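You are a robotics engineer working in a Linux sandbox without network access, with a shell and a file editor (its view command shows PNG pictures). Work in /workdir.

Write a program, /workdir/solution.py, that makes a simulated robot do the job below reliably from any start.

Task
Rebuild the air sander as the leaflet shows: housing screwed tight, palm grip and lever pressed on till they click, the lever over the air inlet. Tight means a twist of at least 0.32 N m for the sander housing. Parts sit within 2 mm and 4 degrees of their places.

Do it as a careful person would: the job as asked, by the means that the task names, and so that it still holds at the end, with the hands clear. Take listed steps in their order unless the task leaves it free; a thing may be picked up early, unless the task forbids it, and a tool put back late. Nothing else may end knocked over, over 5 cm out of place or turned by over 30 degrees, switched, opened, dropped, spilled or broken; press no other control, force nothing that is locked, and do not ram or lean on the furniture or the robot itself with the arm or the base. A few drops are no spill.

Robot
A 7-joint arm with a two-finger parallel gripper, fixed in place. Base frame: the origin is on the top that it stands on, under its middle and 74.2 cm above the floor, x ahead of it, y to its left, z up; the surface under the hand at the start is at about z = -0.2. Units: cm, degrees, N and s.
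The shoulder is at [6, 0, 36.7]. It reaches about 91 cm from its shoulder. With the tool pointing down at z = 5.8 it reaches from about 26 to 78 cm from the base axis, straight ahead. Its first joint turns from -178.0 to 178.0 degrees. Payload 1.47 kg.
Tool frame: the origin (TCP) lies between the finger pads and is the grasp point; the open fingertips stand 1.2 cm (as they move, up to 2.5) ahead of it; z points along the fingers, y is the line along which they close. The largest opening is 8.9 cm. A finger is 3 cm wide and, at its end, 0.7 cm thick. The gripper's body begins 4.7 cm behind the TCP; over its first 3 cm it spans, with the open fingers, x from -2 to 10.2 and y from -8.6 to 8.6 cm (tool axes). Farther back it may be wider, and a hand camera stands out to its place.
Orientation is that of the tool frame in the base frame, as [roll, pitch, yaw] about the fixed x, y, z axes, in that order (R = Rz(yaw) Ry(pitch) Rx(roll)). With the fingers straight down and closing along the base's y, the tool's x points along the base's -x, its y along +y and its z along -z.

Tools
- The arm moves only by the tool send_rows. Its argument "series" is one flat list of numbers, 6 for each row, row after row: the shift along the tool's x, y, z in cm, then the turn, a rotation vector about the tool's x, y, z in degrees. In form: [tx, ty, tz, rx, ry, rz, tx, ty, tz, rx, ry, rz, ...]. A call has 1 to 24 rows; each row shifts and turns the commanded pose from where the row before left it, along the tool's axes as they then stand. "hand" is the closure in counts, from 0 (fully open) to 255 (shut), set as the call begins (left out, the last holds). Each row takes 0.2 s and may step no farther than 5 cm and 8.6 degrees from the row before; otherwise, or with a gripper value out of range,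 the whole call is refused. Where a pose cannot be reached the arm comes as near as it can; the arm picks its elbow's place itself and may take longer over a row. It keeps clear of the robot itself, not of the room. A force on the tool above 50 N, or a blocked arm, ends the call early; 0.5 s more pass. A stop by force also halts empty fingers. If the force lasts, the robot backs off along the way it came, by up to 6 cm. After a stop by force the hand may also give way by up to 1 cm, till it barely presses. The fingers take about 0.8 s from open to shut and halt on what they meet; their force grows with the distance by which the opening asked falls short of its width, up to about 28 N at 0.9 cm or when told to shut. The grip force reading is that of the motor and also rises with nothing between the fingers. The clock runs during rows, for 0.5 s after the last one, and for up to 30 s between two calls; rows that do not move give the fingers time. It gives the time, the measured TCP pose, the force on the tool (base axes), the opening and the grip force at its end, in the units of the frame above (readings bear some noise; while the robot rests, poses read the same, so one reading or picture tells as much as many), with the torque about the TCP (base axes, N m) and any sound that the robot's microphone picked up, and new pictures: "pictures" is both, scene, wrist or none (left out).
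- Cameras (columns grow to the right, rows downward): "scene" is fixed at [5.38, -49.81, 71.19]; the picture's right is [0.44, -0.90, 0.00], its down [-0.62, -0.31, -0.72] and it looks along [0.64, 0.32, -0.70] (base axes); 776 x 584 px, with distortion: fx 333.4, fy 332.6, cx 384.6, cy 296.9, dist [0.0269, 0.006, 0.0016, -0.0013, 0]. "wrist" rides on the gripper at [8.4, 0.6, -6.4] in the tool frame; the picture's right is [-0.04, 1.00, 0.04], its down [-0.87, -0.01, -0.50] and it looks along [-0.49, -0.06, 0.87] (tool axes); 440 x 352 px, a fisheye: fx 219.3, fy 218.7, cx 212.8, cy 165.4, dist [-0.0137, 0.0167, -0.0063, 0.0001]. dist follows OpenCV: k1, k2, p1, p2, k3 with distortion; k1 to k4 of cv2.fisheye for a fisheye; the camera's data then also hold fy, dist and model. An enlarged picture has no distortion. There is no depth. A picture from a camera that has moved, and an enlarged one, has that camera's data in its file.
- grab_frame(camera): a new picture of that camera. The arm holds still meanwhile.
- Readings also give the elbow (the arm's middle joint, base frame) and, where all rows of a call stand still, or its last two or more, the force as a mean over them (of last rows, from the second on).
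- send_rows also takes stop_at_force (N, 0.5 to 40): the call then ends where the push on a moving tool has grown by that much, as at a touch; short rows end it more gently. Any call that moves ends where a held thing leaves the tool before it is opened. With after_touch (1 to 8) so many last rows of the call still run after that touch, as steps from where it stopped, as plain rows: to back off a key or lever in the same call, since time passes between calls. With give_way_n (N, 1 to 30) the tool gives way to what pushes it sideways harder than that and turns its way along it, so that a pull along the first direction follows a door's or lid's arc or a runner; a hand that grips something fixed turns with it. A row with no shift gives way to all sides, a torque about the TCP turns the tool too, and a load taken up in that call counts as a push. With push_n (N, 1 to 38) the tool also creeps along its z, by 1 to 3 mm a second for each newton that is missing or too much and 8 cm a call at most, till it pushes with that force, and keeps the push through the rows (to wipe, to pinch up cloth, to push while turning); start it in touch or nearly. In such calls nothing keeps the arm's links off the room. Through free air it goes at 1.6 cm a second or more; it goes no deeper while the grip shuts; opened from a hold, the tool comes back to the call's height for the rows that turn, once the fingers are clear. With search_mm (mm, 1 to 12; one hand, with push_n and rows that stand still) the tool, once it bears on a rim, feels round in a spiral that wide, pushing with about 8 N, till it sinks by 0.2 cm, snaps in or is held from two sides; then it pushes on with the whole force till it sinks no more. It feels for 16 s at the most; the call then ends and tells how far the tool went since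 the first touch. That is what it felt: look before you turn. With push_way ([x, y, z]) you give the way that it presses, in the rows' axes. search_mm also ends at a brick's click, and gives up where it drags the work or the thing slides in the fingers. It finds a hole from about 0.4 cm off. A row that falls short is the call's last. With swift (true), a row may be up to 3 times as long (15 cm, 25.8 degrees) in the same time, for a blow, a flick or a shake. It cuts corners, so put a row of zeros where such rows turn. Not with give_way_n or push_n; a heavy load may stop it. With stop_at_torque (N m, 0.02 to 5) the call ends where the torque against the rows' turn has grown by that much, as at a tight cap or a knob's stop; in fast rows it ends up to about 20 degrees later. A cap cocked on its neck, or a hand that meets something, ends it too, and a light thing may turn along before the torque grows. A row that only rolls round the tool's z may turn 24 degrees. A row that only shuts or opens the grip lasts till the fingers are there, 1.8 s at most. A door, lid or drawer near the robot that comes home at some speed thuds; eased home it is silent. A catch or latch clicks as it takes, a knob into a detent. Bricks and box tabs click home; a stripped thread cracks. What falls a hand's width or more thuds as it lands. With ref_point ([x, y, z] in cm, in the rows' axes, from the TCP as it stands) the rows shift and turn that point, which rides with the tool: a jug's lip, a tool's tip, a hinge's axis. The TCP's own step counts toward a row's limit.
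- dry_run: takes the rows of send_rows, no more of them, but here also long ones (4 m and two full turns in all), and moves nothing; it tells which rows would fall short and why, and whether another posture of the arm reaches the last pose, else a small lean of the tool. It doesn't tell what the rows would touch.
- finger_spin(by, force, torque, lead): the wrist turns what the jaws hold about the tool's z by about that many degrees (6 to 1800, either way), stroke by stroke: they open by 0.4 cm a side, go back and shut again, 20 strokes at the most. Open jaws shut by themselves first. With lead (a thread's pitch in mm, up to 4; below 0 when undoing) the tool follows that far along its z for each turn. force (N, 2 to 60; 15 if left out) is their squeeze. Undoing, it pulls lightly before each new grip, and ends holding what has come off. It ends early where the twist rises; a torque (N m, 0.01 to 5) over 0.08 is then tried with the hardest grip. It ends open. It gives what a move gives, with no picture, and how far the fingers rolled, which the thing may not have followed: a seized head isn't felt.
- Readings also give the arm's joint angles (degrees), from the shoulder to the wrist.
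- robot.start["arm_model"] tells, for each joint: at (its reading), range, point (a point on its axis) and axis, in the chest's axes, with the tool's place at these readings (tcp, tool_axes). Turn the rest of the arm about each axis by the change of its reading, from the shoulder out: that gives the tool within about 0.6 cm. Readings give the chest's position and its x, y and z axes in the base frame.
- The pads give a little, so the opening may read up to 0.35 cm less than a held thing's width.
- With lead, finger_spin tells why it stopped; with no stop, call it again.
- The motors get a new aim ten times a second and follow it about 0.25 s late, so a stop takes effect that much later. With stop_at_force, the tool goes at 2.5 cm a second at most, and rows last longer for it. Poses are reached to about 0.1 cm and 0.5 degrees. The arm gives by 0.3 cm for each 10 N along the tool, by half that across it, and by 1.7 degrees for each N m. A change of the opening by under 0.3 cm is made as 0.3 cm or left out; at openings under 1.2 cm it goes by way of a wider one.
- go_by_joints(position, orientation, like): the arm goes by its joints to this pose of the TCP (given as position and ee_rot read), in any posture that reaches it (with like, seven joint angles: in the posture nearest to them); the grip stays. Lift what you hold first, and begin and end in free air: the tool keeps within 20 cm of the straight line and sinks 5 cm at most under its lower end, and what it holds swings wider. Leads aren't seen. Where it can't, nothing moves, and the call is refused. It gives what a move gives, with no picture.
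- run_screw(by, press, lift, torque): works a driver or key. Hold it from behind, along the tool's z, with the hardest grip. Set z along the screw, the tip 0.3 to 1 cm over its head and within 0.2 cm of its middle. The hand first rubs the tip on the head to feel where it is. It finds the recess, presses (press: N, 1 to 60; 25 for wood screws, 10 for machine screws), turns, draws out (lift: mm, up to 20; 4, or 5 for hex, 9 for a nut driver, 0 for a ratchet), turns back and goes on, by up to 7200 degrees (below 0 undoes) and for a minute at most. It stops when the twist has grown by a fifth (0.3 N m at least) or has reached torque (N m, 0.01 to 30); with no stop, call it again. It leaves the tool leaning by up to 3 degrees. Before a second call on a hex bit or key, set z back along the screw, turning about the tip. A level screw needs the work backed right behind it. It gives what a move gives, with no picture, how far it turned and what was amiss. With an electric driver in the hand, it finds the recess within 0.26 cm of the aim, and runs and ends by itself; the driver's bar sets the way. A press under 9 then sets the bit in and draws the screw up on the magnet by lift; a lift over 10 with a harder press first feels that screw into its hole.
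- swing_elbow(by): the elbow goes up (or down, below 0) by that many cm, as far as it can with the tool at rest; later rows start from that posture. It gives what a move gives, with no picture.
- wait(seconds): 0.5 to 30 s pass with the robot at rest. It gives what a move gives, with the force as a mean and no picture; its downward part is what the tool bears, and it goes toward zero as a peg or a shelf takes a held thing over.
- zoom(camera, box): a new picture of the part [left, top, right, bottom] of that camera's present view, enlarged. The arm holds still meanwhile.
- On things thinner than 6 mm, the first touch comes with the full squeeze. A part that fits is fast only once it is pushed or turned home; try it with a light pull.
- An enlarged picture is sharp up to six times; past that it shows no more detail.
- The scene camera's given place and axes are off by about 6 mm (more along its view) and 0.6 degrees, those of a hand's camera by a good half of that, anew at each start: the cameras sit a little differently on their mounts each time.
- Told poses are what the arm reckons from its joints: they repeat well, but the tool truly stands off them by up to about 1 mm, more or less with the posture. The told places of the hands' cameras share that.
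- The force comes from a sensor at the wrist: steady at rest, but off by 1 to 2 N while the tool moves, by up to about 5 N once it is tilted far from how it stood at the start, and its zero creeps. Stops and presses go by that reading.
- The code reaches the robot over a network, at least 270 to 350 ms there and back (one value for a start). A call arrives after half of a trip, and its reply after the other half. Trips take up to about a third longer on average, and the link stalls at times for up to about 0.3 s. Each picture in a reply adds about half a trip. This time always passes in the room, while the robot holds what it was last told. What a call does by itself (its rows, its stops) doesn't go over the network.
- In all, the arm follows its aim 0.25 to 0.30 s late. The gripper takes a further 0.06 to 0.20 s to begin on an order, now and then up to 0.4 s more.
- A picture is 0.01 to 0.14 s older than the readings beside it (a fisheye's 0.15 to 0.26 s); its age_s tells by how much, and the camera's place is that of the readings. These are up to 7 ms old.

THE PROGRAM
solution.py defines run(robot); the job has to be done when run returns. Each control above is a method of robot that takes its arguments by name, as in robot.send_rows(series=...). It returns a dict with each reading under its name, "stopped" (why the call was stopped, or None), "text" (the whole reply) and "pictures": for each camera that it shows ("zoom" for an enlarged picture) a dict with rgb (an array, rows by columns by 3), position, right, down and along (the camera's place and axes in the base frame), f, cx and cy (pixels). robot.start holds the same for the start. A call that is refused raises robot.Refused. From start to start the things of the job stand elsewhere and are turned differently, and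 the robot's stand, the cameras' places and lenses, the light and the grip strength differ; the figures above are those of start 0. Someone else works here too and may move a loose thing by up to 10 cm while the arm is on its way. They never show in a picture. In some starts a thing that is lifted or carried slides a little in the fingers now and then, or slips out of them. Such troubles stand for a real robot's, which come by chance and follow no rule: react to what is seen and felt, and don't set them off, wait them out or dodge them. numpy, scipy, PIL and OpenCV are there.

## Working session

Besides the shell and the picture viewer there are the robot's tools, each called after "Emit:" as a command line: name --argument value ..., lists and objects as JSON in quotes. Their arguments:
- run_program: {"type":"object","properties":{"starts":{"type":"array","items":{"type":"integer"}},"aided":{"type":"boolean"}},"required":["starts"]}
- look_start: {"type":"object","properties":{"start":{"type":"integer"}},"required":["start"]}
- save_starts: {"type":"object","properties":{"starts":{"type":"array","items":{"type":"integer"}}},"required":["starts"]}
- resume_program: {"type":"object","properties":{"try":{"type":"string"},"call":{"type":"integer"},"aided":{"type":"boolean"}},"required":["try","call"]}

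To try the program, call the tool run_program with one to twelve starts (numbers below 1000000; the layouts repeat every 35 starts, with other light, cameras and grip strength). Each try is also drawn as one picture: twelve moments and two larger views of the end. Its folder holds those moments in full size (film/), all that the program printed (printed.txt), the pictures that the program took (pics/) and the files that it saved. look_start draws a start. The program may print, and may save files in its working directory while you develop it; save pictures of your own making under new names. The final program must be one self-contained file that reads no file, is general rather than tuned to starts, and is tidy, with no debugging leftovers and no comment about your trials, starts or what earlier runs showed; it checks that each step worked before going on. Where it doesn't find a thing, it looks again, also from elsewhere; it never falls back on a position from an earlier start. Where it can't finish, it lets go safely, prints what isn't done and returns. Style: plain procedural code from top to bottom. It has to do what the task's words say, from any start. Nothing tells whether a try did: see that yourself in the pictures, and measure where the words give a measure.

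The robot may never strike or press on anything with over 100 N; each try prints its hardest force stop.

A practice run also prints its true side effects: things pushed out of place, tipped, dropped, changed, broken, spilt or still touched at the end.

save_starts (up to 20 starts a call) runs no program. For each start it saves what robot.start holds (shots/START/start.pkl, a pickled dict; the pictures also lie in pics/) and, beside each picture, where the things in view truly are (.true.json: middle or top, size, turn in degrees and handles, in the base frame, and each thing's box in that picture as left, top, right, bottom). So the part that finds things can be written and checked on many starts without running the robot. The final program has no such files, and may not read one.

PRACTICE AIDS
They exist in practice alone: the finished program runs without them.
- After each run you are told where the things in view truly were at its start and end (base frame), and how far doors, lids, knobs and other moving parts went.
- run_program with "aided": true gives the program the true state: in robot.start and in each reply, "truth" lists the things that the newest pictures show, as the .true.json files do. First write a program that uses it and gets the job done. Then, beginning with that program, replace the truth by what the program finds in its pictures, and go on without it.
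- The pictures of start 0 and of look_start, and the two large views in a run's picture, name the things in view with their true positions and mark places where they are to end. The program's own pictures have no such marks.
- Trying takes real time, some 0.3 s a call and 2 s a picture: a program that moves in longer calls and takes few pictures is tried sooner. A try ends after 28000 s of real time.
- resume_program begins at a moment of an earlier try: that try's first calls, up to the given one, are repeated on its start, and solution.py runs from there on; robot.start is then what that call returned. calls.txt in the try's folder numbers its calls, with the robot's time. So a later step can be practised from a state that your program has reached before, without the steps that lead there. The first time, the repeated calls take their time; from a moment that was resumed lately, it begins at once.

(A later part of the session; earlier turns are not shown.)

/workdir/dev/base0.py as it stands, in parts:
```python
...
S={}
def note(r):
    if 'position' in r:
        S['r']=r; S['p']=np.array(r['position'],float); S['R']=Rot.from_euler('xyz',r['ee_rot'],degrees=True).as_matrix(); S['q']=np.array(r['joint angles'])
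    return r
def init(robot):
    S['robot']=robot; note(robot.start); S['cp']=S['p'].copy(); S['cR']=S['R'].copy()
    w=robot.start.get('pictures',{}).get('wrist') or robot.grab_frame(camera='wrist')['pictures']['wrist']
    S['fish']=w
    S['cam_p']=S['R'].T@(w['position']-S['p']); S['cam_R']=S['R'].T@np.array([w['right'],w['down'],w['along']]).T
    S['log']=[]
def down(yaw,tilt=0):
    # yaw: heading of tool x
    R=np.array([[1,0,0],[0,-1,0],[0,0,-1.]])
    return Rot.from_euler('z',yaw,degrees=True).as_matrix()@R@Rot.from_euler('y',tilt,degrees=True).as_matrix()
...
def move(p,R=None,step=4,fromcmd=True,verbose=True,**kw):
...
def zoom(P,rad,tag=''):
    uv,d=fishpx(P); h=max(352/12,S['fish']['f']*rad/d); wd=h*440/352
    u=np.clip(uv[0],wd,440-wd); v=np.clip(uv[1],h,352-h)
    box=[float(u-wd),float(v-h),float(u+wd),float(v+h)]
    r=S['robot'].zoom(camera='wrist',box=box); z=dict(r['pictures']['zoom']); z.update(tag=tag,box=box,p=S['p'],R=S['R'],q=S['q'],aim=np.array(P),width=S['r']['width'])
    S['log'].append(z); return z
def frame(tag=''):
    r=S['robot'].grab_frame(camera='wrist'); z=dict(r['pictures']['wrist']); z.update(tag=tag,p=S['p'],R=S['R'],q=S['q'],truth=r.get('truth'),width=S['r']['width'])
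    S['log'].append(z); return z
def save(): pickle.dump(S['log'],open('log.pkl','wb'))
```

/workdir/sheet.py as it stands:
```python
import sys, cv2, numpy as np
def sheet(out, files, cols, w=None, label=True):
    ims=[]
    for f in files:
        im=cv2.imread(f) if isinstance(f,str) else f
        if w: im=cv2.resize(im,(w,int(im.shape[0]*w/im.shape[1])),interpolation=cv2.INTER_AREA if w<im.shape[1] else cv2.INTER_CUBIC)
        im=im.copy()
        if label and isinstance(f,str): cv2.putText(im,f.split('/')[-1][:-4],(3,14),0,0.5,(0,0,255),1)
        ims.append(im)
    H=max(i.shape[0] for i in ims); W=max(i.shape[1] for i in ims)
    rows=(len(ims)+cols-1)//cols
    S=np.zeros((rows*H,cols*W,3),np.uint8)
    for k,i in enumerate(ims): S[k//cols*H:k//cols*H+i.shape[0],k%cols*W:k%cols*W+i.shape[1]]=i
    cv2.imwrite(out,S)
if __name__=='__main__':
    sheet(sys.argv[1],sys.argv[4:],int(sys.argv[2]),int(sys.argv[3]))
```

View /workdir/v/a.png

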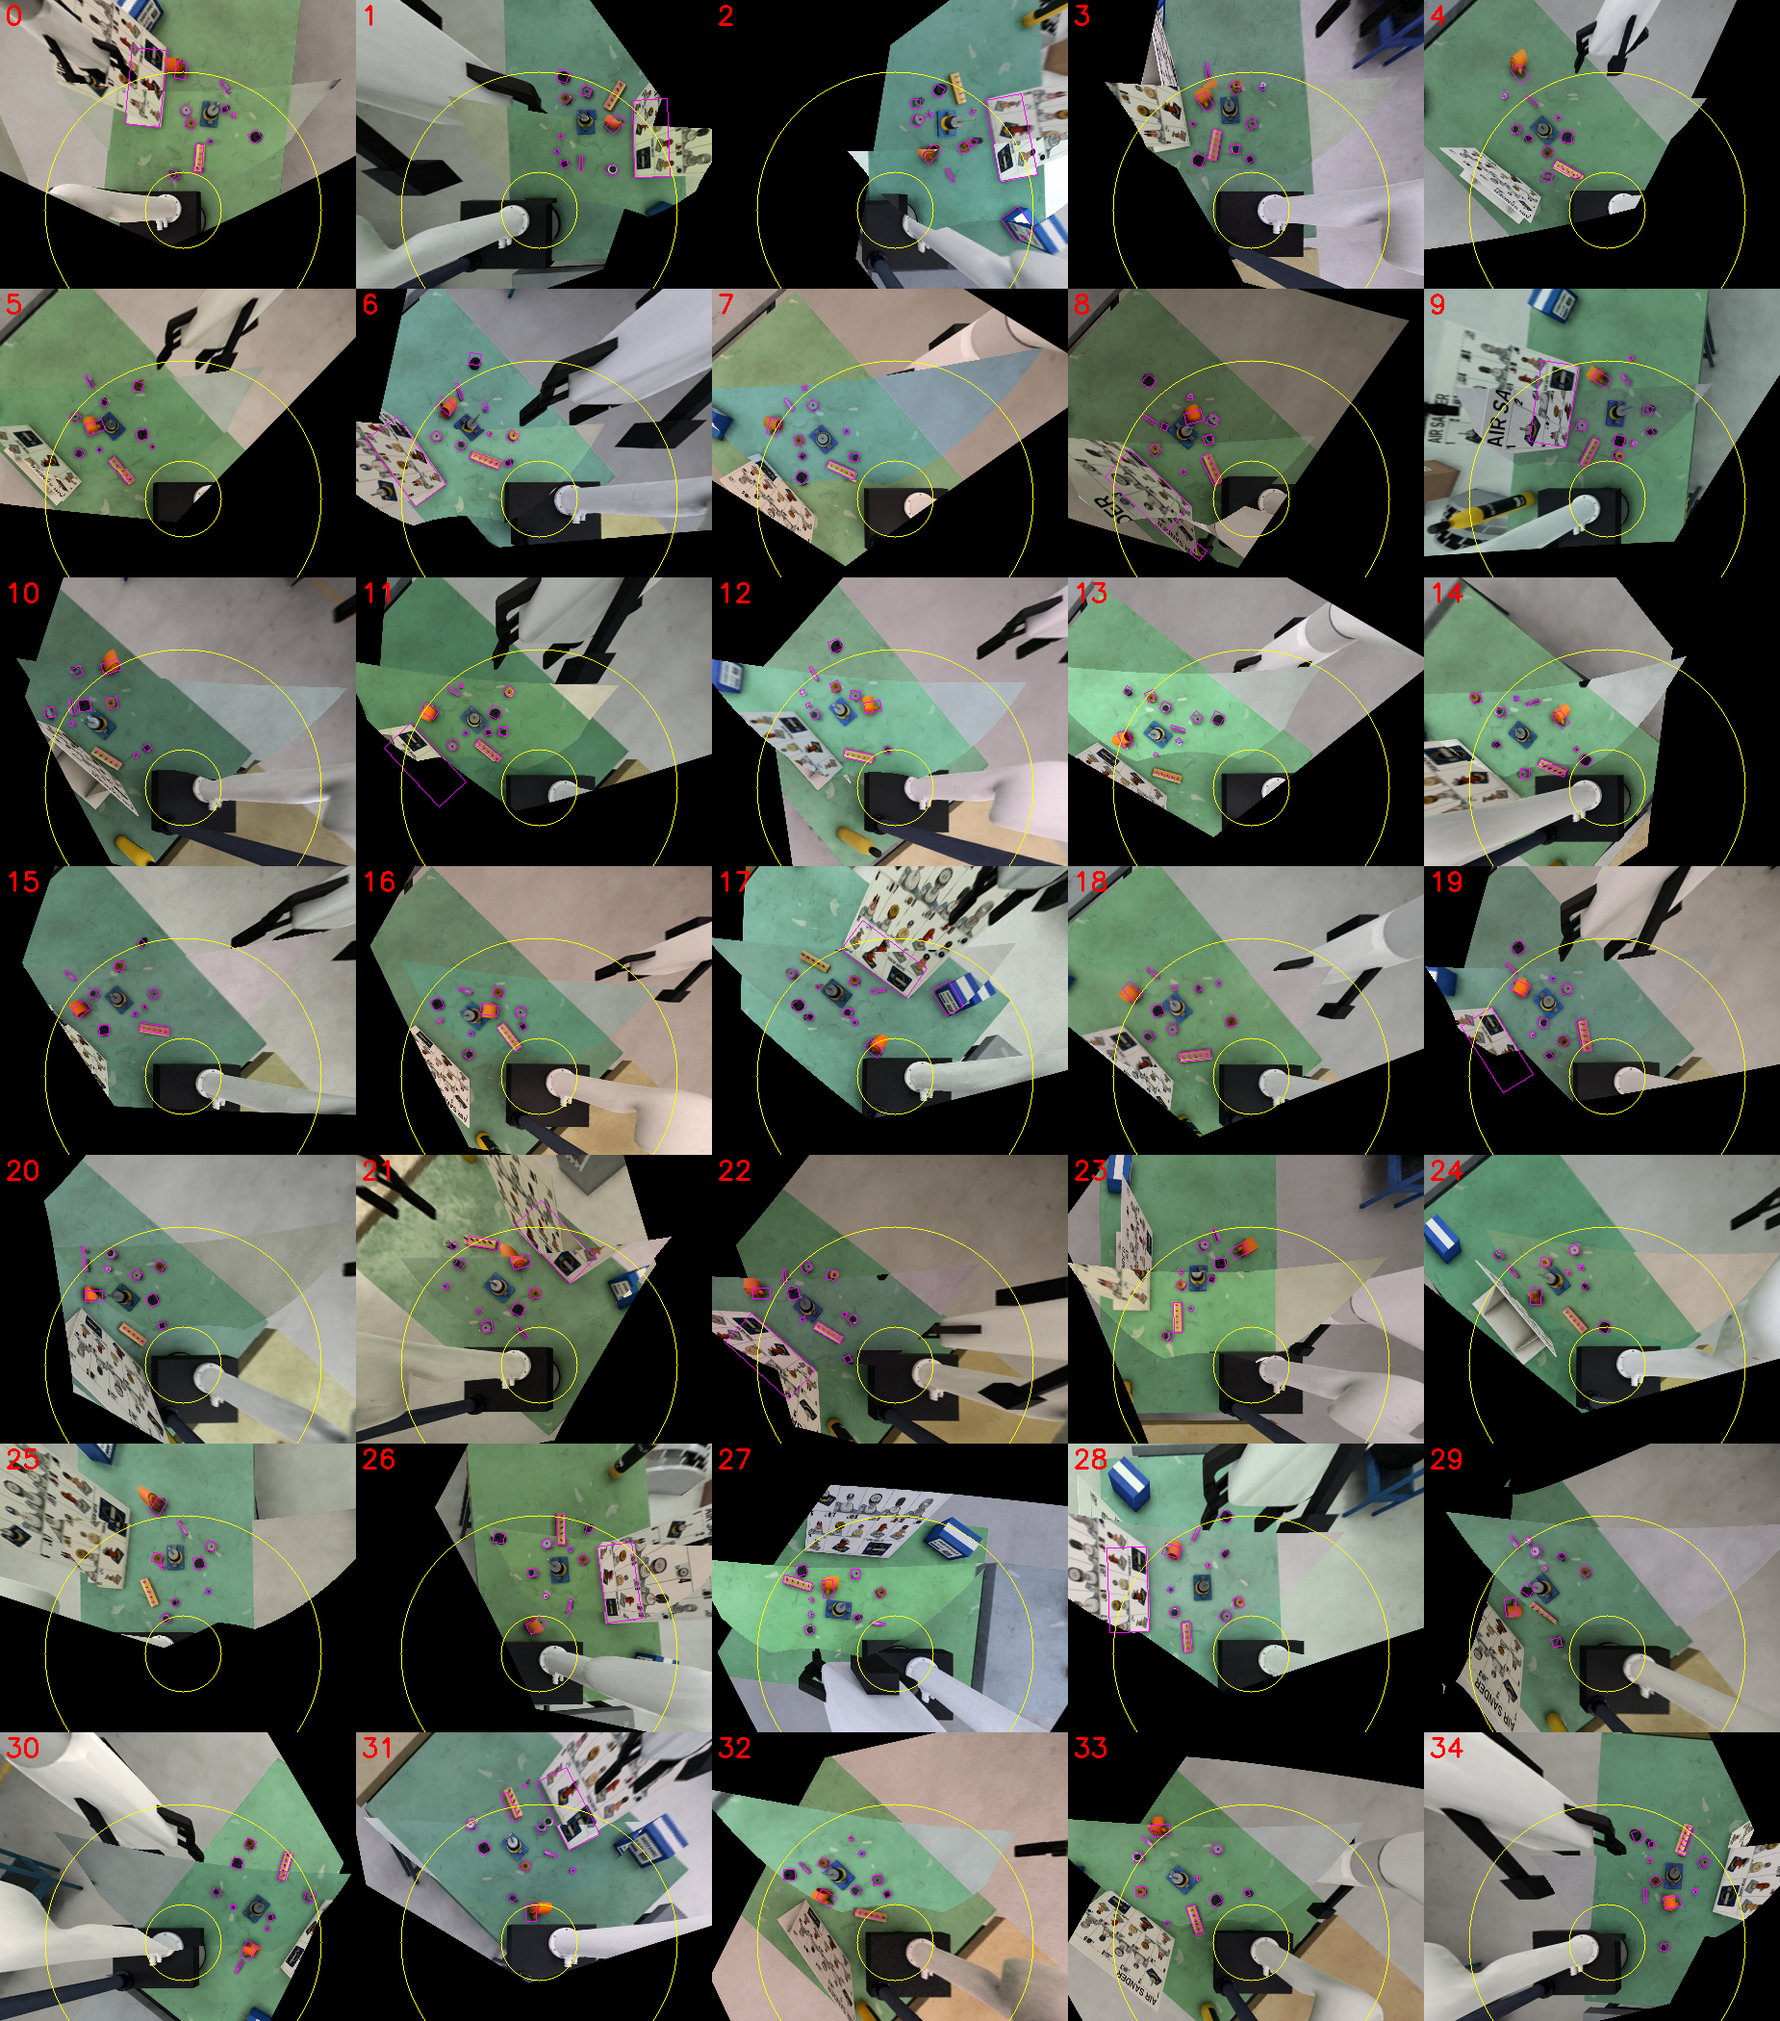

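```bash
cd /workdir; cat >> dev/base0.py <<'EOF'
def rotm(a,th):
    K=np.array([[0,-a[2],a[1]],[a[2],0,-a[0]],[-a[1],a[0],0]]); return np.eye(3)+np.sin(th)*K+(1-np.cos(th))*K@K
def fk(q):
    m=S['model']; R=np.eye(3); t=np.array([0,0,36.7]); ax=[];pt=[]
    for i in range(7):
        a=np.array(m['axis'][i]); a=a/np.linalg.norm(a); c=np.array(m['point'][i]); ax.append(R@a); pt.append(R@c+t)
        Q=rotm(a,np.radians(q[i]-m['at'][i])); t=t+R@(c-Q@c); R=R@Q
    return R@m['tcp']+t,R@np.array(m['tool_axes']).T,np.array(ax),np.array(pt)
def ik(p,R,q3=0):
    az=np.degrees(np.arctan2(p[1],p[0]-6)); hd=np.degrees(np.arctan2(R[1,0],R[0,0]))
    q=np.array([az,30,q3,110,0,40,(az-hd+180)%360-180.])
    for i in range(100):
        a,B,ax,pt=fk(q); e=np.r_[(p-a)/30,Rot.from_matrix(R@B.T).as_rotvec()]
        J=np.r_[np.cross(ax,a-pt).T/30,ax.T]; J[:,2]=0
        d=J.T@np.linalg.solve(J@J.T+1e-3*np.eye(6),e); q=q+np.degrees(d)*min(1,0.3/(np.abs(d).max()+1e-9))
        q=np.clip(q,*np.array(S['model']['range']).T)
    return q,np.linalg.norm(e)
def jgo(p,R):
    p=np.array(p,float); q,e=ik(p,R)
    r=note(S['robot'].go_by_joints(position=p.tolist(),orientation=Rot.from_matrix(R).as_euler('xyz',degrees=True).tolist(),like=q.tolist()))
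    S['cp']=p;S['cR']=R
    print('J t',r['time_s'],p.round(1),'err',(S['p']-p).round(2),Rot.from_matrix(S['R']@R.T).as_rotvec(degrees=True).round(2),q.round(0),(S['q']-q).round(1),r['stopped'] or '')
    return r
def hand(c,n=5,**kw):
    r=note(S['robot'].send_rows(series=[0.0]*6*n,hand=int(c),**kw)); return r
EOF
cat dev/base0.py > solution.py; cat >> solution.py <<'EOF'
def scene_zoom(P,rad,tag):
    p=S['robot'].start['pictures']['scene']; c=np.array([p['right'],p['down'],p['along']])@(P-p['position'])
    u=p['cx']+p['f']*c[0]/c[2]; v=p['cy']+p['f']*c[1]/c[2]; h=p['f']*rad/c[2]
    z=dict(S['robot'].zoom(camera='scene',box=[max(0,u-h),max(0,v-h),min(776,u+h),min(584,v+h)])['pictures']['zoom']); z.update(tag=tag,p=S['p'],R=S['R'],width=S['r']['width']); S['log'].append(z)
def run(robot):
    init(robot); S['model']=robot.start['arm_model']
    F=np.array([42.3,34.3,3.0]); az=43
    for yaw,tilt in [(0,0),(75,0),(150,0),(-75,0),(-150,0),(0,-25),(0,20),(90,-25)]:
        R=down(az+yaw,tilt); off=R@S['cam_p']
        look=R@np.array([-np.sin(.4),0,np.cos(.4)])
        r=jgo(F-look*19-off,R)
        r=note(robot.wait(seconds=0.5))
        zoom(F,8.5,'fix'); zoom(F+[0,0,2],3.8,'shaft')
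    print(r['text'])
    R=down(az); jgo([50,5,12],R)
    for c in (0,50,100,150,200,230,255):
        r=hand(c,8); print('hand',c,r['width'],r['finger_force'])
        move([50,5,4],R,verbose=False,fromcmd=False)
        r=move([50,5,-1],R,step=0.25,stop_at_force=3,fromcmd=False,verbose=False); print(r['position'],r['ft_force'],r['stopped'],r['time_s'])
        r=note(robot.wait(seconds=0.5)); print(r['position'],r['ft_force'])
        move([50,5,10],R,verbose=False,fromcmd=False)
        zoom(S['p']+S['R']@[0,0,0.5],2.5+r['width']/2,'finger')
    hand(0)
    for yaw in (-45,45,135):
        R=down(yaw); jgo([50,20,22],R); scene_zoom(S['p']+[0,0,8],17,'side')
    R=down(150); jgo([35,0,22],R); frame('ped')
    R=down(0); jgo([33,0,22],R); frame('ped')
    R=down(60); jgo([22,26,25],R); frame('ped')
    R=down(0); jgo([35,0,5],R)
    for row in ([-20,0,0,0,0,0],[60,0,0,0,0,0]):
        r=robot.dry_run(series=row); print(r)
    save()
EOF
```

```text
(no output)
```

Emit:
run_program --starts '[11]'

```text
start 11: the program ran to its end; ended at 145 s after 91 calls; force stops 0; side effects: none; picture: runs/006_start11/film.png
truly, at the start (base frame, cm): large bearing middle [34.5, 38.0, -0.2], turned -74.0 degrees; lower end plate middle [28.2, 44.7, 0.1], turned 28.0 degrees; slotted rotor middle [34.7, 26.2, 0.3], turned 104.0 degrees; motor cylinder middle [35.1, 18.7, 0.3], turned 87.0 degrees; rotor vane middle [21.8, 22.1, 0.6], turned 142.0 degrees; rotor vane middle [23.6, 24.3, 0.6], turned -39.0 degrees; rotor vane middle [25.3, 26.4, 0.6], turned 142.0 degrees; rotor vane middle [27.1, 28.6, 0.6], turned -39.0 degrees; rotor vane middle [28.8, 30.8, 0.6], turned -39.0 degrees; upper end plate middle [55.8, 15.4, 0.0], turned 40.0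 degrees; small bearing middle [59.1, 40.2, -0.2], turned -8.0 degrees; sander housing middle [45.8, 56.9, 1.4], turned 60.0 degrees; palm grip middle [44.9, 22.6, 0.0], turned 60.0 degrees; throttle lever middle [56.1, 44.2, -0.1], turned 58.0 degrees; vane holder middle [25.3, 26.4, -0.1], turned 51.0 degrees; leaflet middle [17.7, 58.9, 12.6], turned 43.0 degrees
truly, at the end (base frame, cm): large bearing middle [34.5, 38.0, -0.2], turned -74.0 degrees; lower end plate middle [28.2, 44.7, 0.1], turned 28.0 degrees; slotted rotor middle [34.7, 26.2, 0.3], turned 104.0 degrees; motor cylinder middle [35.1, 18.7, 0.3], turned 87.0 degrees; rotor vane middle [21.8, 22.1, 0.6], turned 142.0 degrees; rotor vane middle [23.6, 24.3, 0.6], turned -39.0 degrees; rotor vane middle [25.3, 26.4, 0.6], turned 142.0 degrees; rotor vane middle [27.1, 28.6, 0.6], turned -39.0 degrees; rotor vane middle [28.8, 30.8, 0.6], turned -39.0 degrees; upper end plate middle [55.8, 15.4, 0.0], turned 40.0 degrees; small bearing middle [59.1, 40.2, -0.2], turned -8.0 degrees; sander housing middle [45.8, 56.9, 1.4], turned 60.0 degrees; palm grip middle [44.9, 22.6, 0.0], turned 60.0 degrees; throttle lever middle [56.1, 44.2, -0.1], turned 58.0 degrees; vane holder middle [25.3, 26.4, -0.1], turned 51.0 degrees
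rce on the tool changed by as much as was asked; the commanded pose now lies on the row's line, as far along as the tool got 95.7
[49.98, 4.98, 1.9] [0.2, -0.5, 0.4]
hand 230 0.8 0.1
[49.94, 4.98, 1.89] [0.0, -0.1, 0.2] stopped in row 11: the force on the tool changed by as much as was asked; the commanded pose now lies on the row's line, as far along as the tool got 105.8
[49.93, 4.98, 1.89] [0.2, -0.1, 0.0]
hand 255 0.0 22.4
[50.07, 5.0, 1.78] [-0.1, -0.5, -0.3] stopped in row 11: the force on the tool changed by as much as was asked; the commanded pose now lies on the row's line, as far along as the tool got 116.1
[50.06, 5.01, 1.78] [-0.1, -0.5, -0.2]
J t 125.3 [50. 20. 22.] err [0.   0.   0.01] [-0.14 -0.28  0.2 ] [ 24.  11.   0. 123.   0.  47.  69.] [ 0.6 -0.1 -0.5  0.2 -0.2 -0.2 -0. ] 
J t 128.6 [50. 20. 22.] err [-0.01 -0.02 -0.01] [ 0.21 -0.21 -0.  ] [ 24.  11.   0. 123.   0.  47. -21.] [-3.3 -0.1  3.3  0.3 -0.7 -0.4  0.5] 
J t 131.8 [50. 20. 22.] err [-0.02 -0.01  0.  ] [ 0.   -0.14  0.  ] [  24.   11.    0.  123.    0.   47. -111.] [-1.9 -0.1  2.   0.2 -0.6 -0.2  0.5] 
J t 134.2 [35.  0. 22.] err [ 0.   -0.01  0.01] [0.14 0.04 0.1 ] [   0.  -27.    0.  161.    0.   45. -150.] [ 1.4 -0.1 -1.7  0.1 -0.8 -0.   0.4] 
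J t 138.6 [33.  0. 22.] err [-0.02 -0.   -0.01] [-0.1  0.  -0.1] [ -0. -32.   0. 165.   0.  47.   0.] [-0.4 -0.   0.5 -0.   0.1  0.  -0. ] 
J t 141.2 [22. 26. 25.] err [0.01 0.06 0.01] [-0.21  0.24 -0.1 ] [ 58. -27.   0. 156.   0.  51.  -2.] [-1.4  0.3  1.4 -0.4  0.9  0.3 -0.5] 
J t 143.8 [35.  0.  5.] err [ 0.01 -0.05  0.  ] [ 0.   0.1 -0. ] [  0.  15.   0. 163.   0.   2.  -0.] [ 0.3 -0.1 -0.1 -0.1  1.2  0.2 -1. ] 
{'stopped': None, 'text': "would fall short: row 1 (row 1: the arm would meet the robot's body; short by 5.0 cm and 0.0 degrees; no clear posture reaches the last pose from here; it does with the tool turned by [0.0, 30.0, 0.0] degrees about the base axes)", 'would fall short': "row 1 (row 1: the arm would meet the robot's body; short by 5.0 cm and 0.0 degrees; no clear posture reaches the last pose from here; it does with the tool turned by [0.0, 30.0, 0.0] degrees about the base axes)", 'pictures': {}}
{'stopped': None, 'text': 'would fall short: row 1 (row 1: the arm is stretched; short by 16.9 cm and 0.0 degrees; no clear posture reaches the last pose from here)', 'would fall short': 'row 1 (row 1: the arm is stretched; short by 16.9 cm and 0.0 degrees; no clear posture reaches the last pose from here)', 'pictures': {}}
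```

```bash
cd /workdir; cut -c1-170 runs/006_start11/printed.txt | sed 's/stopped in row.*//' | head -42; python3 sheet.py v/a.png 6 320 $(ls runs/006_start11/pics/*_zoom.png | head -23); python3 sheet.py v/b.png 3 560 $(ls runs/006_start11/pics/*_zoom.png | tail -3) $(ls runs/006_start11/pics/*_wrist.png | tail -3)
```

```text
J t 3.6 [41.1 33.9 14.1] err [0.01 0.01 0.01] [-0.14  0.01 -0.2 ] [ 44.  21.   0. 124.   0.  35.   1.] [ 1.2 -0.  -1.1 -0.1  0.5  0.2 -0.1] 
J t 8.3 [42.3 33.  14.1] err [ 0.   -0.03 -0.  ] [-0.04 -0.14 -0.2 ] [ 42.  21.   0. 124.   0.  35. -76.] [-2.6 -0.   2.6  0.2 -1.8 -0.2  1.5] 
J t 13.0 [43.5 34.  14.1] err [-0.02 -0.02 -0.08] [0.07 0.12 0.3 ] [  42.   23.    0.  120.    0.   37. -151.] [-3.2  0.1  3.2  0.1 -1.9 -0.1  1. ] 
J t 20.6 [41.6 35.4 14.1] err [ 0.02  0.01 -0.04] [-0.14 -0.03 -0.1 ] [ 45.  23.   0. 121.   0.  36.  77.] [ 1.8  0.1 -1.9 -0.1  1.1  0.1 -0.7] 
J t 25.3 [43.2 35.2 14.1] err [ 0.02 -0.03  0.03] [ 0.03  0.1  -0.2 ] [ 43.  24.   0. 119.   0.  37. 150.] [ 2.3  0.  -2.3 -0.1  1.6  0.2 -1.1] 
J t 31.5 [44.6 37.2 13.5] err [-0.01  0.06  0.02] [ 0.13 -0.01  0.06] [44. 47.  0. 79.  0. 79.  1.] [-0.9  0.1  1.2 -0.1 -0.8 -0.1  0.4] 
J t 36.3 [38.4 31.4 13. ] err [ 0.02 -0.04 -0.03] [-0.21  0.08 -0.13] [ 41.  14.   0. 149. -16.  -2.  15.] [ 1.8 -0.  -1.   0.   4.   0.2 -3.1] 
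J t 40.8 [39.4 36.6 13.5] err [-0.01 -0.03 -0.02] [0.13 0.   0.04] [ 56.  27.   0. 116. -33.  48. -52.] [-1.6 -0.1  1.6  0.1 -0.9  0.1  0.6] 
time_s: 42.1
position: [39.38, 36.56, 13.49]
ee_rot: [179.9, 24.9, 133.1]
ft_force: [0.5, -0.1, 0.3]
mean force: [0.56, -0.04, 0.21]
torque: [0.03, 0.09, -0.02]
width: 8.88
finger_force: 0.1
joint angles: [54.6, 26.5, 1.6, 116.6, -34.4, 48.3, -51.2]
elbow: [16.2, 14.6, 60.58]
chest position: [-0.01, 0.02, 36.7]
chest axes: [[1.0, 0.0, 0.0], [0.0, 1.0, 0.0], [0.0, 0.0, 1.0]]
J t 45.8 [50.  5. 12.] err [0.02 0.05 0.  ] [ 0.07 -0.07  0.1 ] [  6.  17.   0. 135.   0.  28. -37.] [ 0.6  0.  -0.5  0.1  0.5 -0.2 -0.4] 
hand 0 8.88 0.0
[50.03, 4.92, 0.61] [0.0, 0.0, 0.4] 
[50.02, 4.91, 0.61] [0.0, -0.2, 0.0]
hand 50 7.2 0.0
[49.88, 4.93, 1.22] [0.0, -0.2, 0.3] 
[49.88, 4.93, 1.23] [0.4, -0.3, 0.0]
hand 100 5.4 0.0
[50.07, 4.99, 1.57] [-0.5, 0.0, 0.9] 
[50.07, 4.99, 1.57] [0.2, -0.2, 0.2]
hand 150 3.68 0.0
[50.0, 5.01, 1.83] [0.5, -0.2, 0.3] 
[49.97, 5.0, 1.83] [-0.1, -0.3, 0.2]
hand 200 1.88 0.0
[50.0, 4.98, 1.9] [-0.1, -0.3, 0.4] 
[49.98, 4.98, 1.9] [0.2, -0.5, 0.4]
hand 230 0.8 0.1
[49.94, 4.98, 1.89] [0.0, -0.1, 0.2] 
[49.93, 4.98, 1.89] [0.2, -0.1, 0.0]
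hand 255 0.0 22.4
[50.07, 5.0, 1.78] [-0.1, -0.5, -0.3] 
[50.06, 5.01, 1.78] [-0.1, -0.5, -0.2]
```

View /workdir/v/a.png

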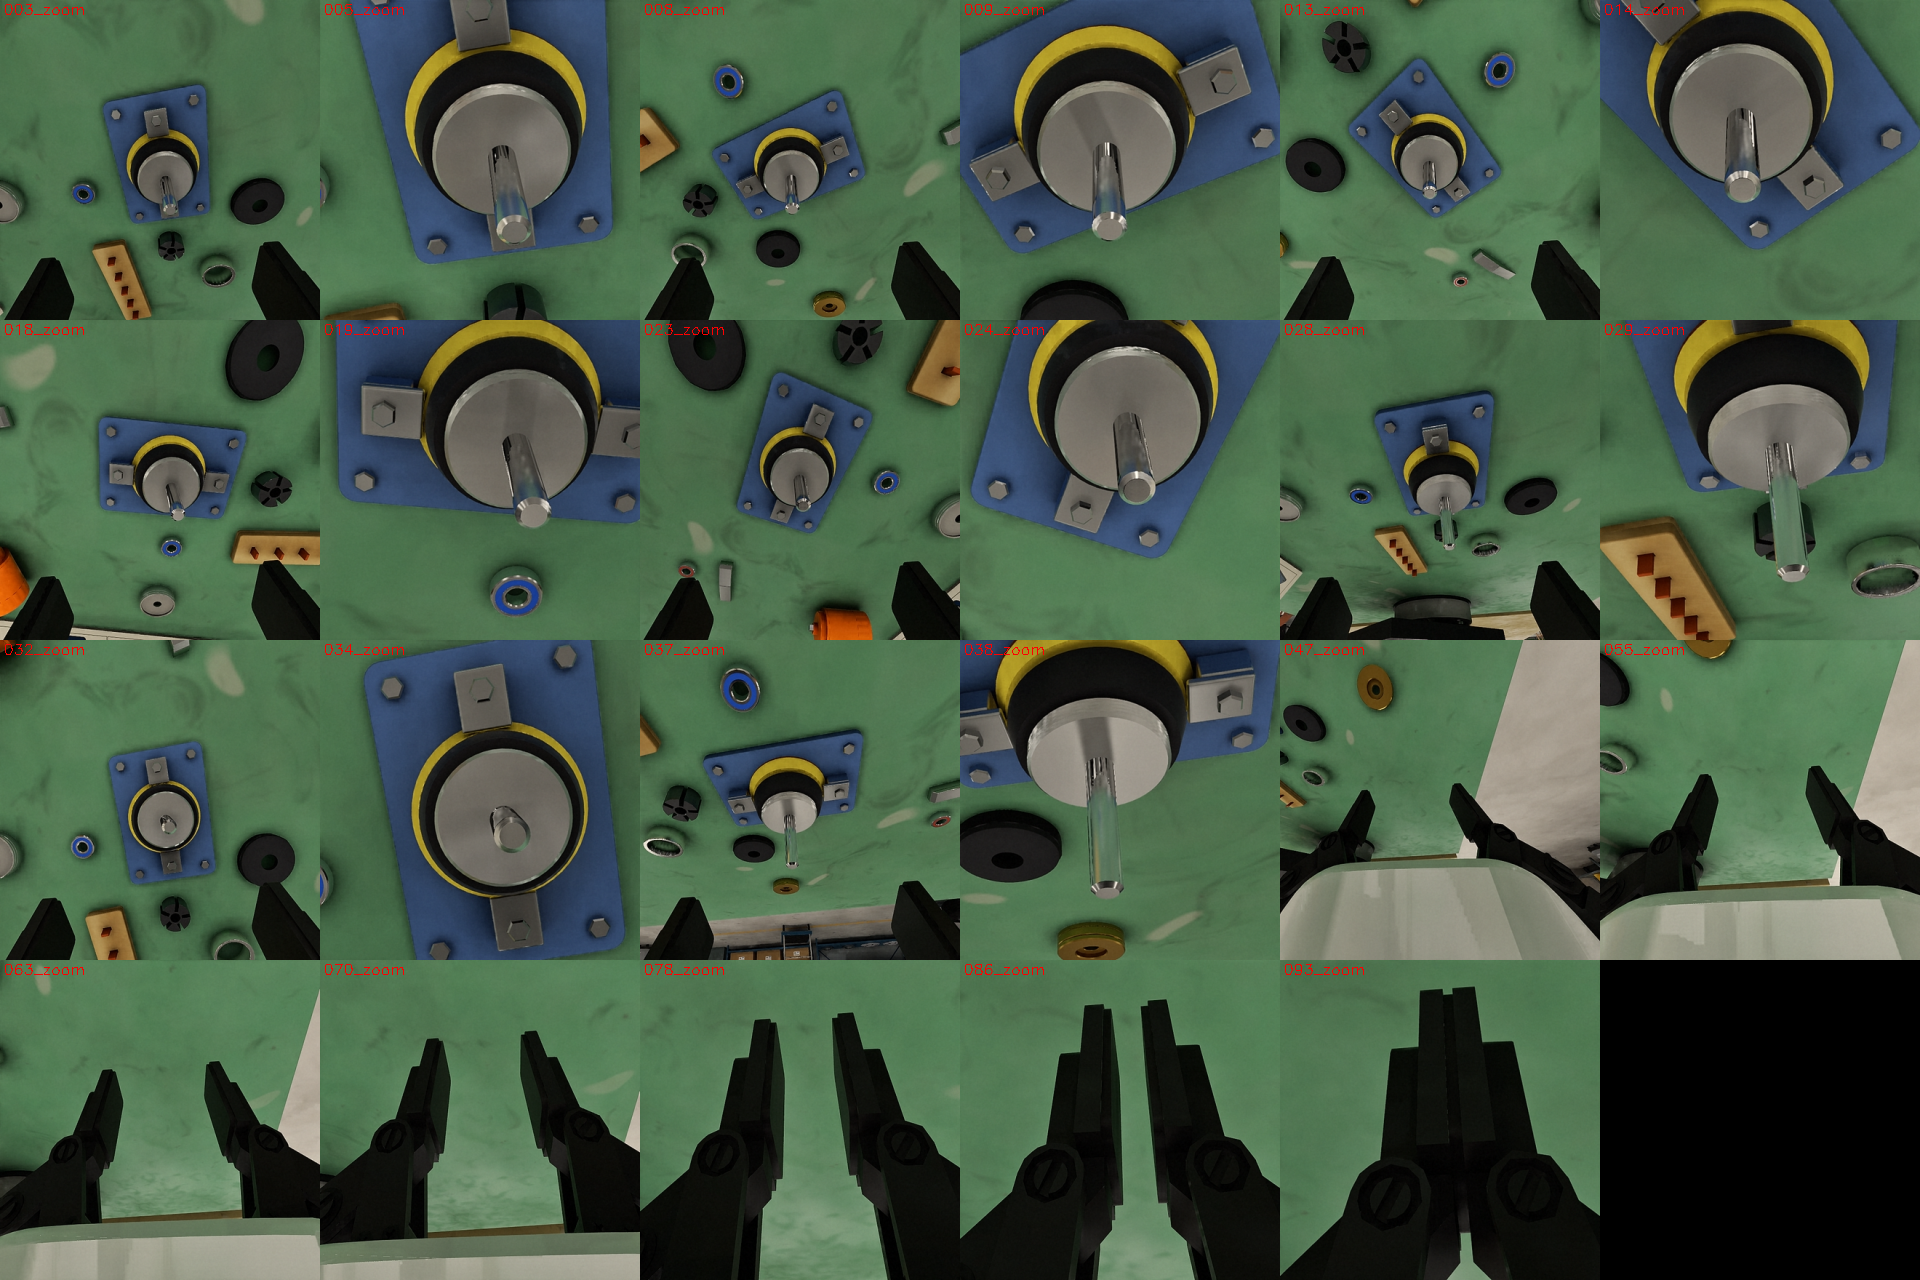

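View /workdir/v/b.png

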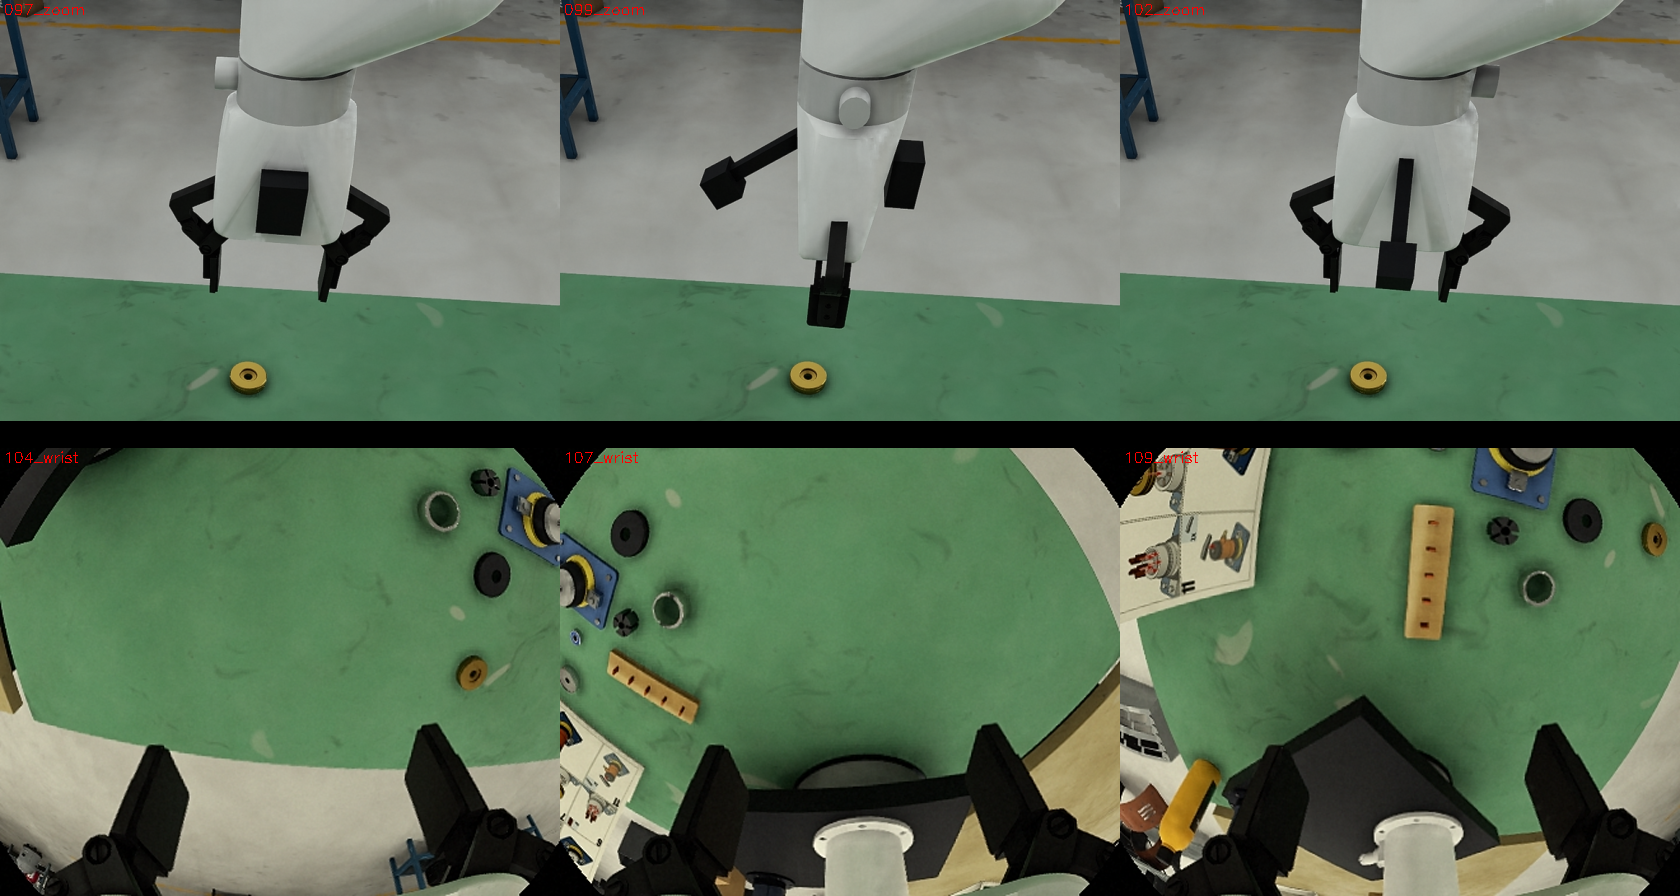

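```bash
cd /workdir
cat > dev/vis0.py <<'EOF'
import numpy as np, cv2, pickle, sys
from scipy.spatial.transform import Rotation as Rot
from scipy.optimize import least_squares
sys.path.insert(0,'/workdir'); from sheet import sheet
def cam(v,c=np.zeros(6)):
    A=np.array([v['right'],v['down'],v['along']]).T
    return v['position']+A@c[:3], A@Rot.from_rotvec(c[3:6],degrees=True).as_matrix()
def px(v,P,c=np.zeros(6)):
    e,A=cam(v,c); q=(P-e)@A
    return np.array([v['cx'],v['cy']])+v['f']*q[...,:2]/q[...,2:]
def ray(v,uv,c=np.zeros(6)):
    e,A=cam(v,c); return e,A@np.r_[(np.array(uv)-[v['cx'],v['cy']])/v['f'],1]
def hit(v,uv,z,c=np.zeros(6)):
    e,d=ray(v,uv,c); return e+d*(z-e[2])/d[2]
def ortho(v,C,half,n=400,c=np.zeros(6),yaw=0):
    g=np.linspace(-half,half,n); X,Y=np.meshgrid(g,-g); P=np.dstack([X,Y,0*X])@Rot.from_euler('z',yaw,degrees=True).as_matrix().T+C
    u=px(v,P,c).astype('f'); return cv2.remap(v['rgb'][:,:,::-1].copy(),u[...,0],u[...,1],cv2.INTER_LINEAR)
def tri(obs,c=np.zeros(6)):
    return least_squares(lambda P:np.concatenate([px(v,P,c)-uv for v,uv in obs]),[42,34,3.]).x
EOF
cat > dev/t1.py <<'EOF'
from vis0 import *
import json
L=pickle.load(open('runs/006_start11/log.pkl','rb'))
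V=[v for v in L if v['tag']=='shaft']
for v in L[:16]: print(v['tag'],v['position'],v['along'],v['f'],v['cx'],v['cy'],np.round(v['box'],1))
k=440/320
tips=[(513-320,228),(1108-960,226),(1741-1600,183),(533-320,513-320),(1135-960,486-320),(1792-1600,573-320),(512-320,836-640),(1107-960,890-640)]
print(tri([(v,np.array(t)*k) for v,t in zip(V,tips)]))
fl=[(502-320,154),(1106-960,151),(1741-1600,116),(516-320,445-320),(1128-960,422-320),(1780-1600,447-320),(505-320,818-640),(1100-960,764-640)]
print(tri([(v,np.array(t)*k) for v,t in zip(V,fl)]))
print(tri([(V[0],np.array([436-320,246])*k),(V[6],np.array([440-320,949-640])*k),(V[5],np.array([1697-1600,478-320])*k)]))
for s in range(35):
    T={t['name']:t for c in ('scene','wrist') for t in json.load(open(f'shots/{s}/pics/000_{c}.true.json'))['things']}
    if s<12: print(s,[round(T[n]['size'][0]/d,3) for n,d in (('sander housing',9.0),('throttle lever',7.4),('vane holder',15.5),('palm grip',5.6),('lower end plate',4.8),('motor cylinder',4.4)) if n in T],T['palm grip']['foot_top_z'])
EOF
PYTHONPATH=dev python3 dev/t1.py
```

```text
Traceback (most recent call last):
  File "/workdir/dev/t1.py", line 1, in <module>
    from vis0 import *
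  File "/workdir/dev/vis0.py", line 1, in <module>
    import numpy as np, cv2, pickle, sys
ModuleNotFoundError: No module named 'cv2'
```

```bash
cd /workdir; cat >> dev/vis0.py <<'EOF'
def circle(C,r,n=72,a0=0,a1=360):
    a=np.radians(np.linspace(a0,a1,n,endpoint=False)+(a1-a0)/n/2); d=np.c_[np.cos(a),np.sin(a),0*a]
    return C+r*d,np.c_[-d[:,1],d[:,0],0*a]
def line(A,B,n=20):
    t=(np.arange(n)[:,None]+.5)/n; A=np.array(A,float);B=np.array(B,float)
    return A+t*(B-A),np.tile((B-A)/np.linalg.norm(B-A),(n,1))
def find(v,uv,nrm,w,span):
    if 'soft' not in v: v['soft']=cv2.GaussianBlur(v['rgb'].astype('f'),(0,0),0.8)
    t=np.arange(-span-1,span+1.01,0.5); g=(uv[:,None]+nrm[:,None]*t[:,None]).astype('f')
    s=cv2.remap(v['soft'],g[...,0],g[...,1],cv2.INTER_CUBIC,borderMode=cv2.BORDER_REPLICATE)
    d=s[:,:-2]-s[:,2:]; t=t[1:-1]
    d=np.linalg.norm(d,axis=2) if w is None else d@np.array(w,'f')
    k=np.argmax((d*np.exp(-.5*(t/span)**2))[:,1:-1],1)+1; i=np.arange(len(uv))
    a,b,c=d[i,k-1],d[i,k],d[i,k+1]
    off=t[k]+0.5*np.clip(0.5*(a-c)/np.minimum(a-2*b+c,-1e-6),-1,1)
    H,W=v['rgb'].shape[:2]
    ok=(b>2)&(uv.min(1)>3)&(uv[:,0]<W-4)&(uv[:,1]<H-4)
    return off,ok*np.clip(b/8,0,1)
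def fit(views,model,x,spans,cal=lambda x:np.zeros(6),prior=lambda x:[]):
    x=np.array(x,float)
    for span in spans:
        obs=[]
        for v in views:
            o=[]
            for (P,T),w in model(x,v):
                uv=px(v,P,cal(x)); t=px(v,P+1e-3*T,cal(x))-uv; t/=np.linalg.norm(t,axis=1)[:,None]; n=np.c_[-t[:,1],t[:,0]]
                off,wt=find(v,uv,n,w,span); o.append(np.c_[uv+off[:,None]*n,n,wt])
            obs.append(np.vstack(o))
        def res(x):
            return np.concatenate([((px(v,np.vstack([e[0][0] for e in model(x,v)]),cal(x))-o[:,:2])*o[:,2:4]).sum(1)*o[:,4] for v,o in zip(views,obs)]+[prior(x)])
        r=least_squares(res,x,loss='cauchy',f_scale=max(0.5,span/5),x_scale='jac',max_nfev=15); x=r.x
    return x,r,obs
def draw(v,edges,c=np.zeros(6),k=1.0):
    im=cv2.resize(v['rgb'][:,:,::-1],None,fx=k,fy=k,interpolation=cv2.INTER_CUBIC)
    for (P,T),w in edges:
        for u in (px(v,P,c)+.5)*k-.5:
            if 0<=u[0]<im.shape[1]-1 and 0<=u[1]<im.shape[0]-1: im[int(round(u[1])),int(round(u[0]))]=(255,0,255)
    return im
EOF
cat > dev/t2.py <<'EOF'
from vis0 import *
L=pickle.load(open('runs/006_start11/log.pkl','rb'))
V=[v for v in L if v['tag']=='shaft']
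def model(x,v):
    C=np.r_[x[6:8],0]; d=np.array([42.05,33.3])-v['position'][:2]; a=np.degrees(np.arctan2(d[1],d[0]))
    return [(circle(C+[0,0,x[8]],x[9],40,a-80,a+80),(.33,.33,.33)),(circle(C+[0,0,x[10]],x[11],40,a+110,a+250),(.33,.33,.33)),
            (circle(C+[0,0,x[12]],x[13],36),None),(circle(C+[0,0,x[14]],x[15],40,a+100,a+260),(.5,.5,-1))]
x0=np.r_[np.zeros(6),42.05,33.3,2.74,2.3,2.0,2.4,7.67,0.3,0.1,3.45]
x,r,obs=fit(V,model,x0,[14,8,5,3,2,2],cal=lambda x:x[:6],prior=lambda x:x[:6]/0.3)
print(x.round(3),np.median(np.abs(r.fun)))
print(np.sqrt(np.diag(np.linalg.inv(r.jac.T@r.jac))).round(4)*.3)
for v in V:
    y,rr,_=fit([v],lambda y,v:model(np.r_[x[:6],y[:2],x[8:]+np.array([1,0,1,0,1,0,1,0])*y[2]],v),np.r_[x[6:8],0],[3,2],cal=lambda y:x[:6]); print((y-np.r_[x[6:8],0]).round(3),np.median(abs(rr.fun)).round(2))
np.save('dev/cal11.npy',x)
sheet('v/a.png',[draw(v,model(x,v),x[:6],1.2) for v in (V[0],V[5],V[6])],3)
EOF
python3 dev/t2.py
```

```text
[-0.424  0.38  -1.154 -0.257 -0.089  0.171 41.907 33.314  3.397  2.567
  2.807  2.566  8.435  0.506 -0.142  3.846] 0.3031634693666969
[0.01755 0.04488 0.32901 0.02262 0.02019 0.03165 0.00633 0.01608 0.01005
 0.04194 0.00444 0.0417  0.09066 0.00825 0.04968 0.06297]
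[0.004 0.024 0.01 ] 0.11
[ 0.009 -0.007 -0.004] 0.13
[-0.006 -0.021  0.004] 0.09
[-0.014 -0.004 -0.006] 0.09
[-0.005  0.004  0.001] 0.09
[ 0.014  0.004 -0.005] 0.15
[0.001 0.009 0.045] 0.18
[0.002 0.002 0.009] 0.08
```

View /workdir/v/a.png

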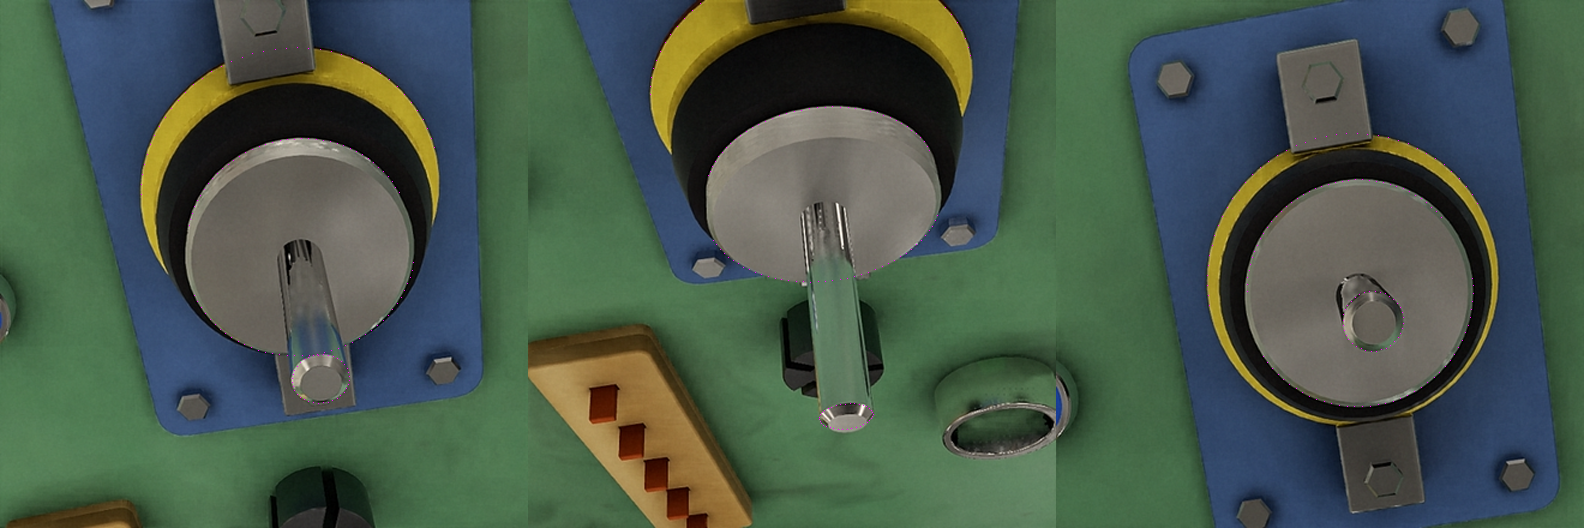

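```bash
cd /workdir; cat > dev/t3.py <<'EOF'
import json, numpy as np
for s in range(35):
    T={(t['name'],tuple(t['centre'])):t for c in ('scene','wrist') for t in json.load(open(f'shots/{s}/pics/000_{c}.true.json'))['things']}
    o=[]
    for t in T.values():
        x,y,_=t['centre']; r=np.hypot(x-6,y); az=np.degrees(np.arctan2(y,x-6))
        if t['name'] in('leaflet','supply box'): continue
        if r>70.5 or r<25: o.append(f"{t['name'].replace('rotor vane','v').replace('sander ','').replace('throttle ','').replace(' end plate','')} {r:.0f}"+(f"/{(t['yaw']-az+180)%360-180:.0f}" if t['name'] in('vane holder','throttle lever','sander housing') else ''))
    if o: print(s,', '.join(o))
EOF
python3 dev/t3.py
```

```text
0 motor cylinder 18, v 22, housing 72/-6
1 v 77, v 74, v 71, palm grip 71
3 lever 76/-12
4 large bearing 79, v 24, housing 84/-173
5 lever 78/-6
6 slotted rotor 24, palm grip 80
7 small bearing 74, housing 73/104, lever 74/-14
8 v 21, palm grip 81
9 v 22, upper 23, small bearing 74
10 lower 79, motor cylinder 82, housing 73/-101, lever 71/-40
12 slotted rotor 20, palm grip 80, lever 73/-7, vane holder 25/29
13 slotted rotor 81
14 v 24, upper 82, palm grip 18
15 slotted rotor 72, lever 79/5
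17 lower 74, v 76, housing 18/-165
18 housing 76/-13, lever 74/10
19 v 19, v 22, v 24, palm grip 81, lever 75/-5, vane holder 24/-18
20 slotted rotor 23, v 24, small bearing 79, lever 73/-37
21 slotted rotor 76, lever 19/-162
22 slotted rotor 25, housing 78/-154, lever 73/-50
24 motor cylinder 80, v 23, palm grip 20
25 motor cylinder 20, housing 77/-44
26 housing 15/-61
27 lever 18/-130
28 lower 23, palm grip 72
29 large bearing 72, lever 76/-3
30 v 71
31 small bearing 81, housing 16/165, vane holder 72/-169
32 v 16, v 18, v 20, v 23
33 motor cylinder 73, housing 75/-125, lever 75/3
34 v 72
```

Emit:
save_starts --starts '[35,46,81,70035]'

```text
shots/35: start.pkl, pics/000_scene.true.json, pics/000_wrist.true.json
shots/46: start.pkl, pics/000_scene.true.json, pics/000_wrist.true.json
shots/81: start.pkl, pics/000_scene.true.json, pics/000_wrist.true.json
shots/70035: start.pkl, pics/000_scene.true.json, pics/000_wrist.true.json
```

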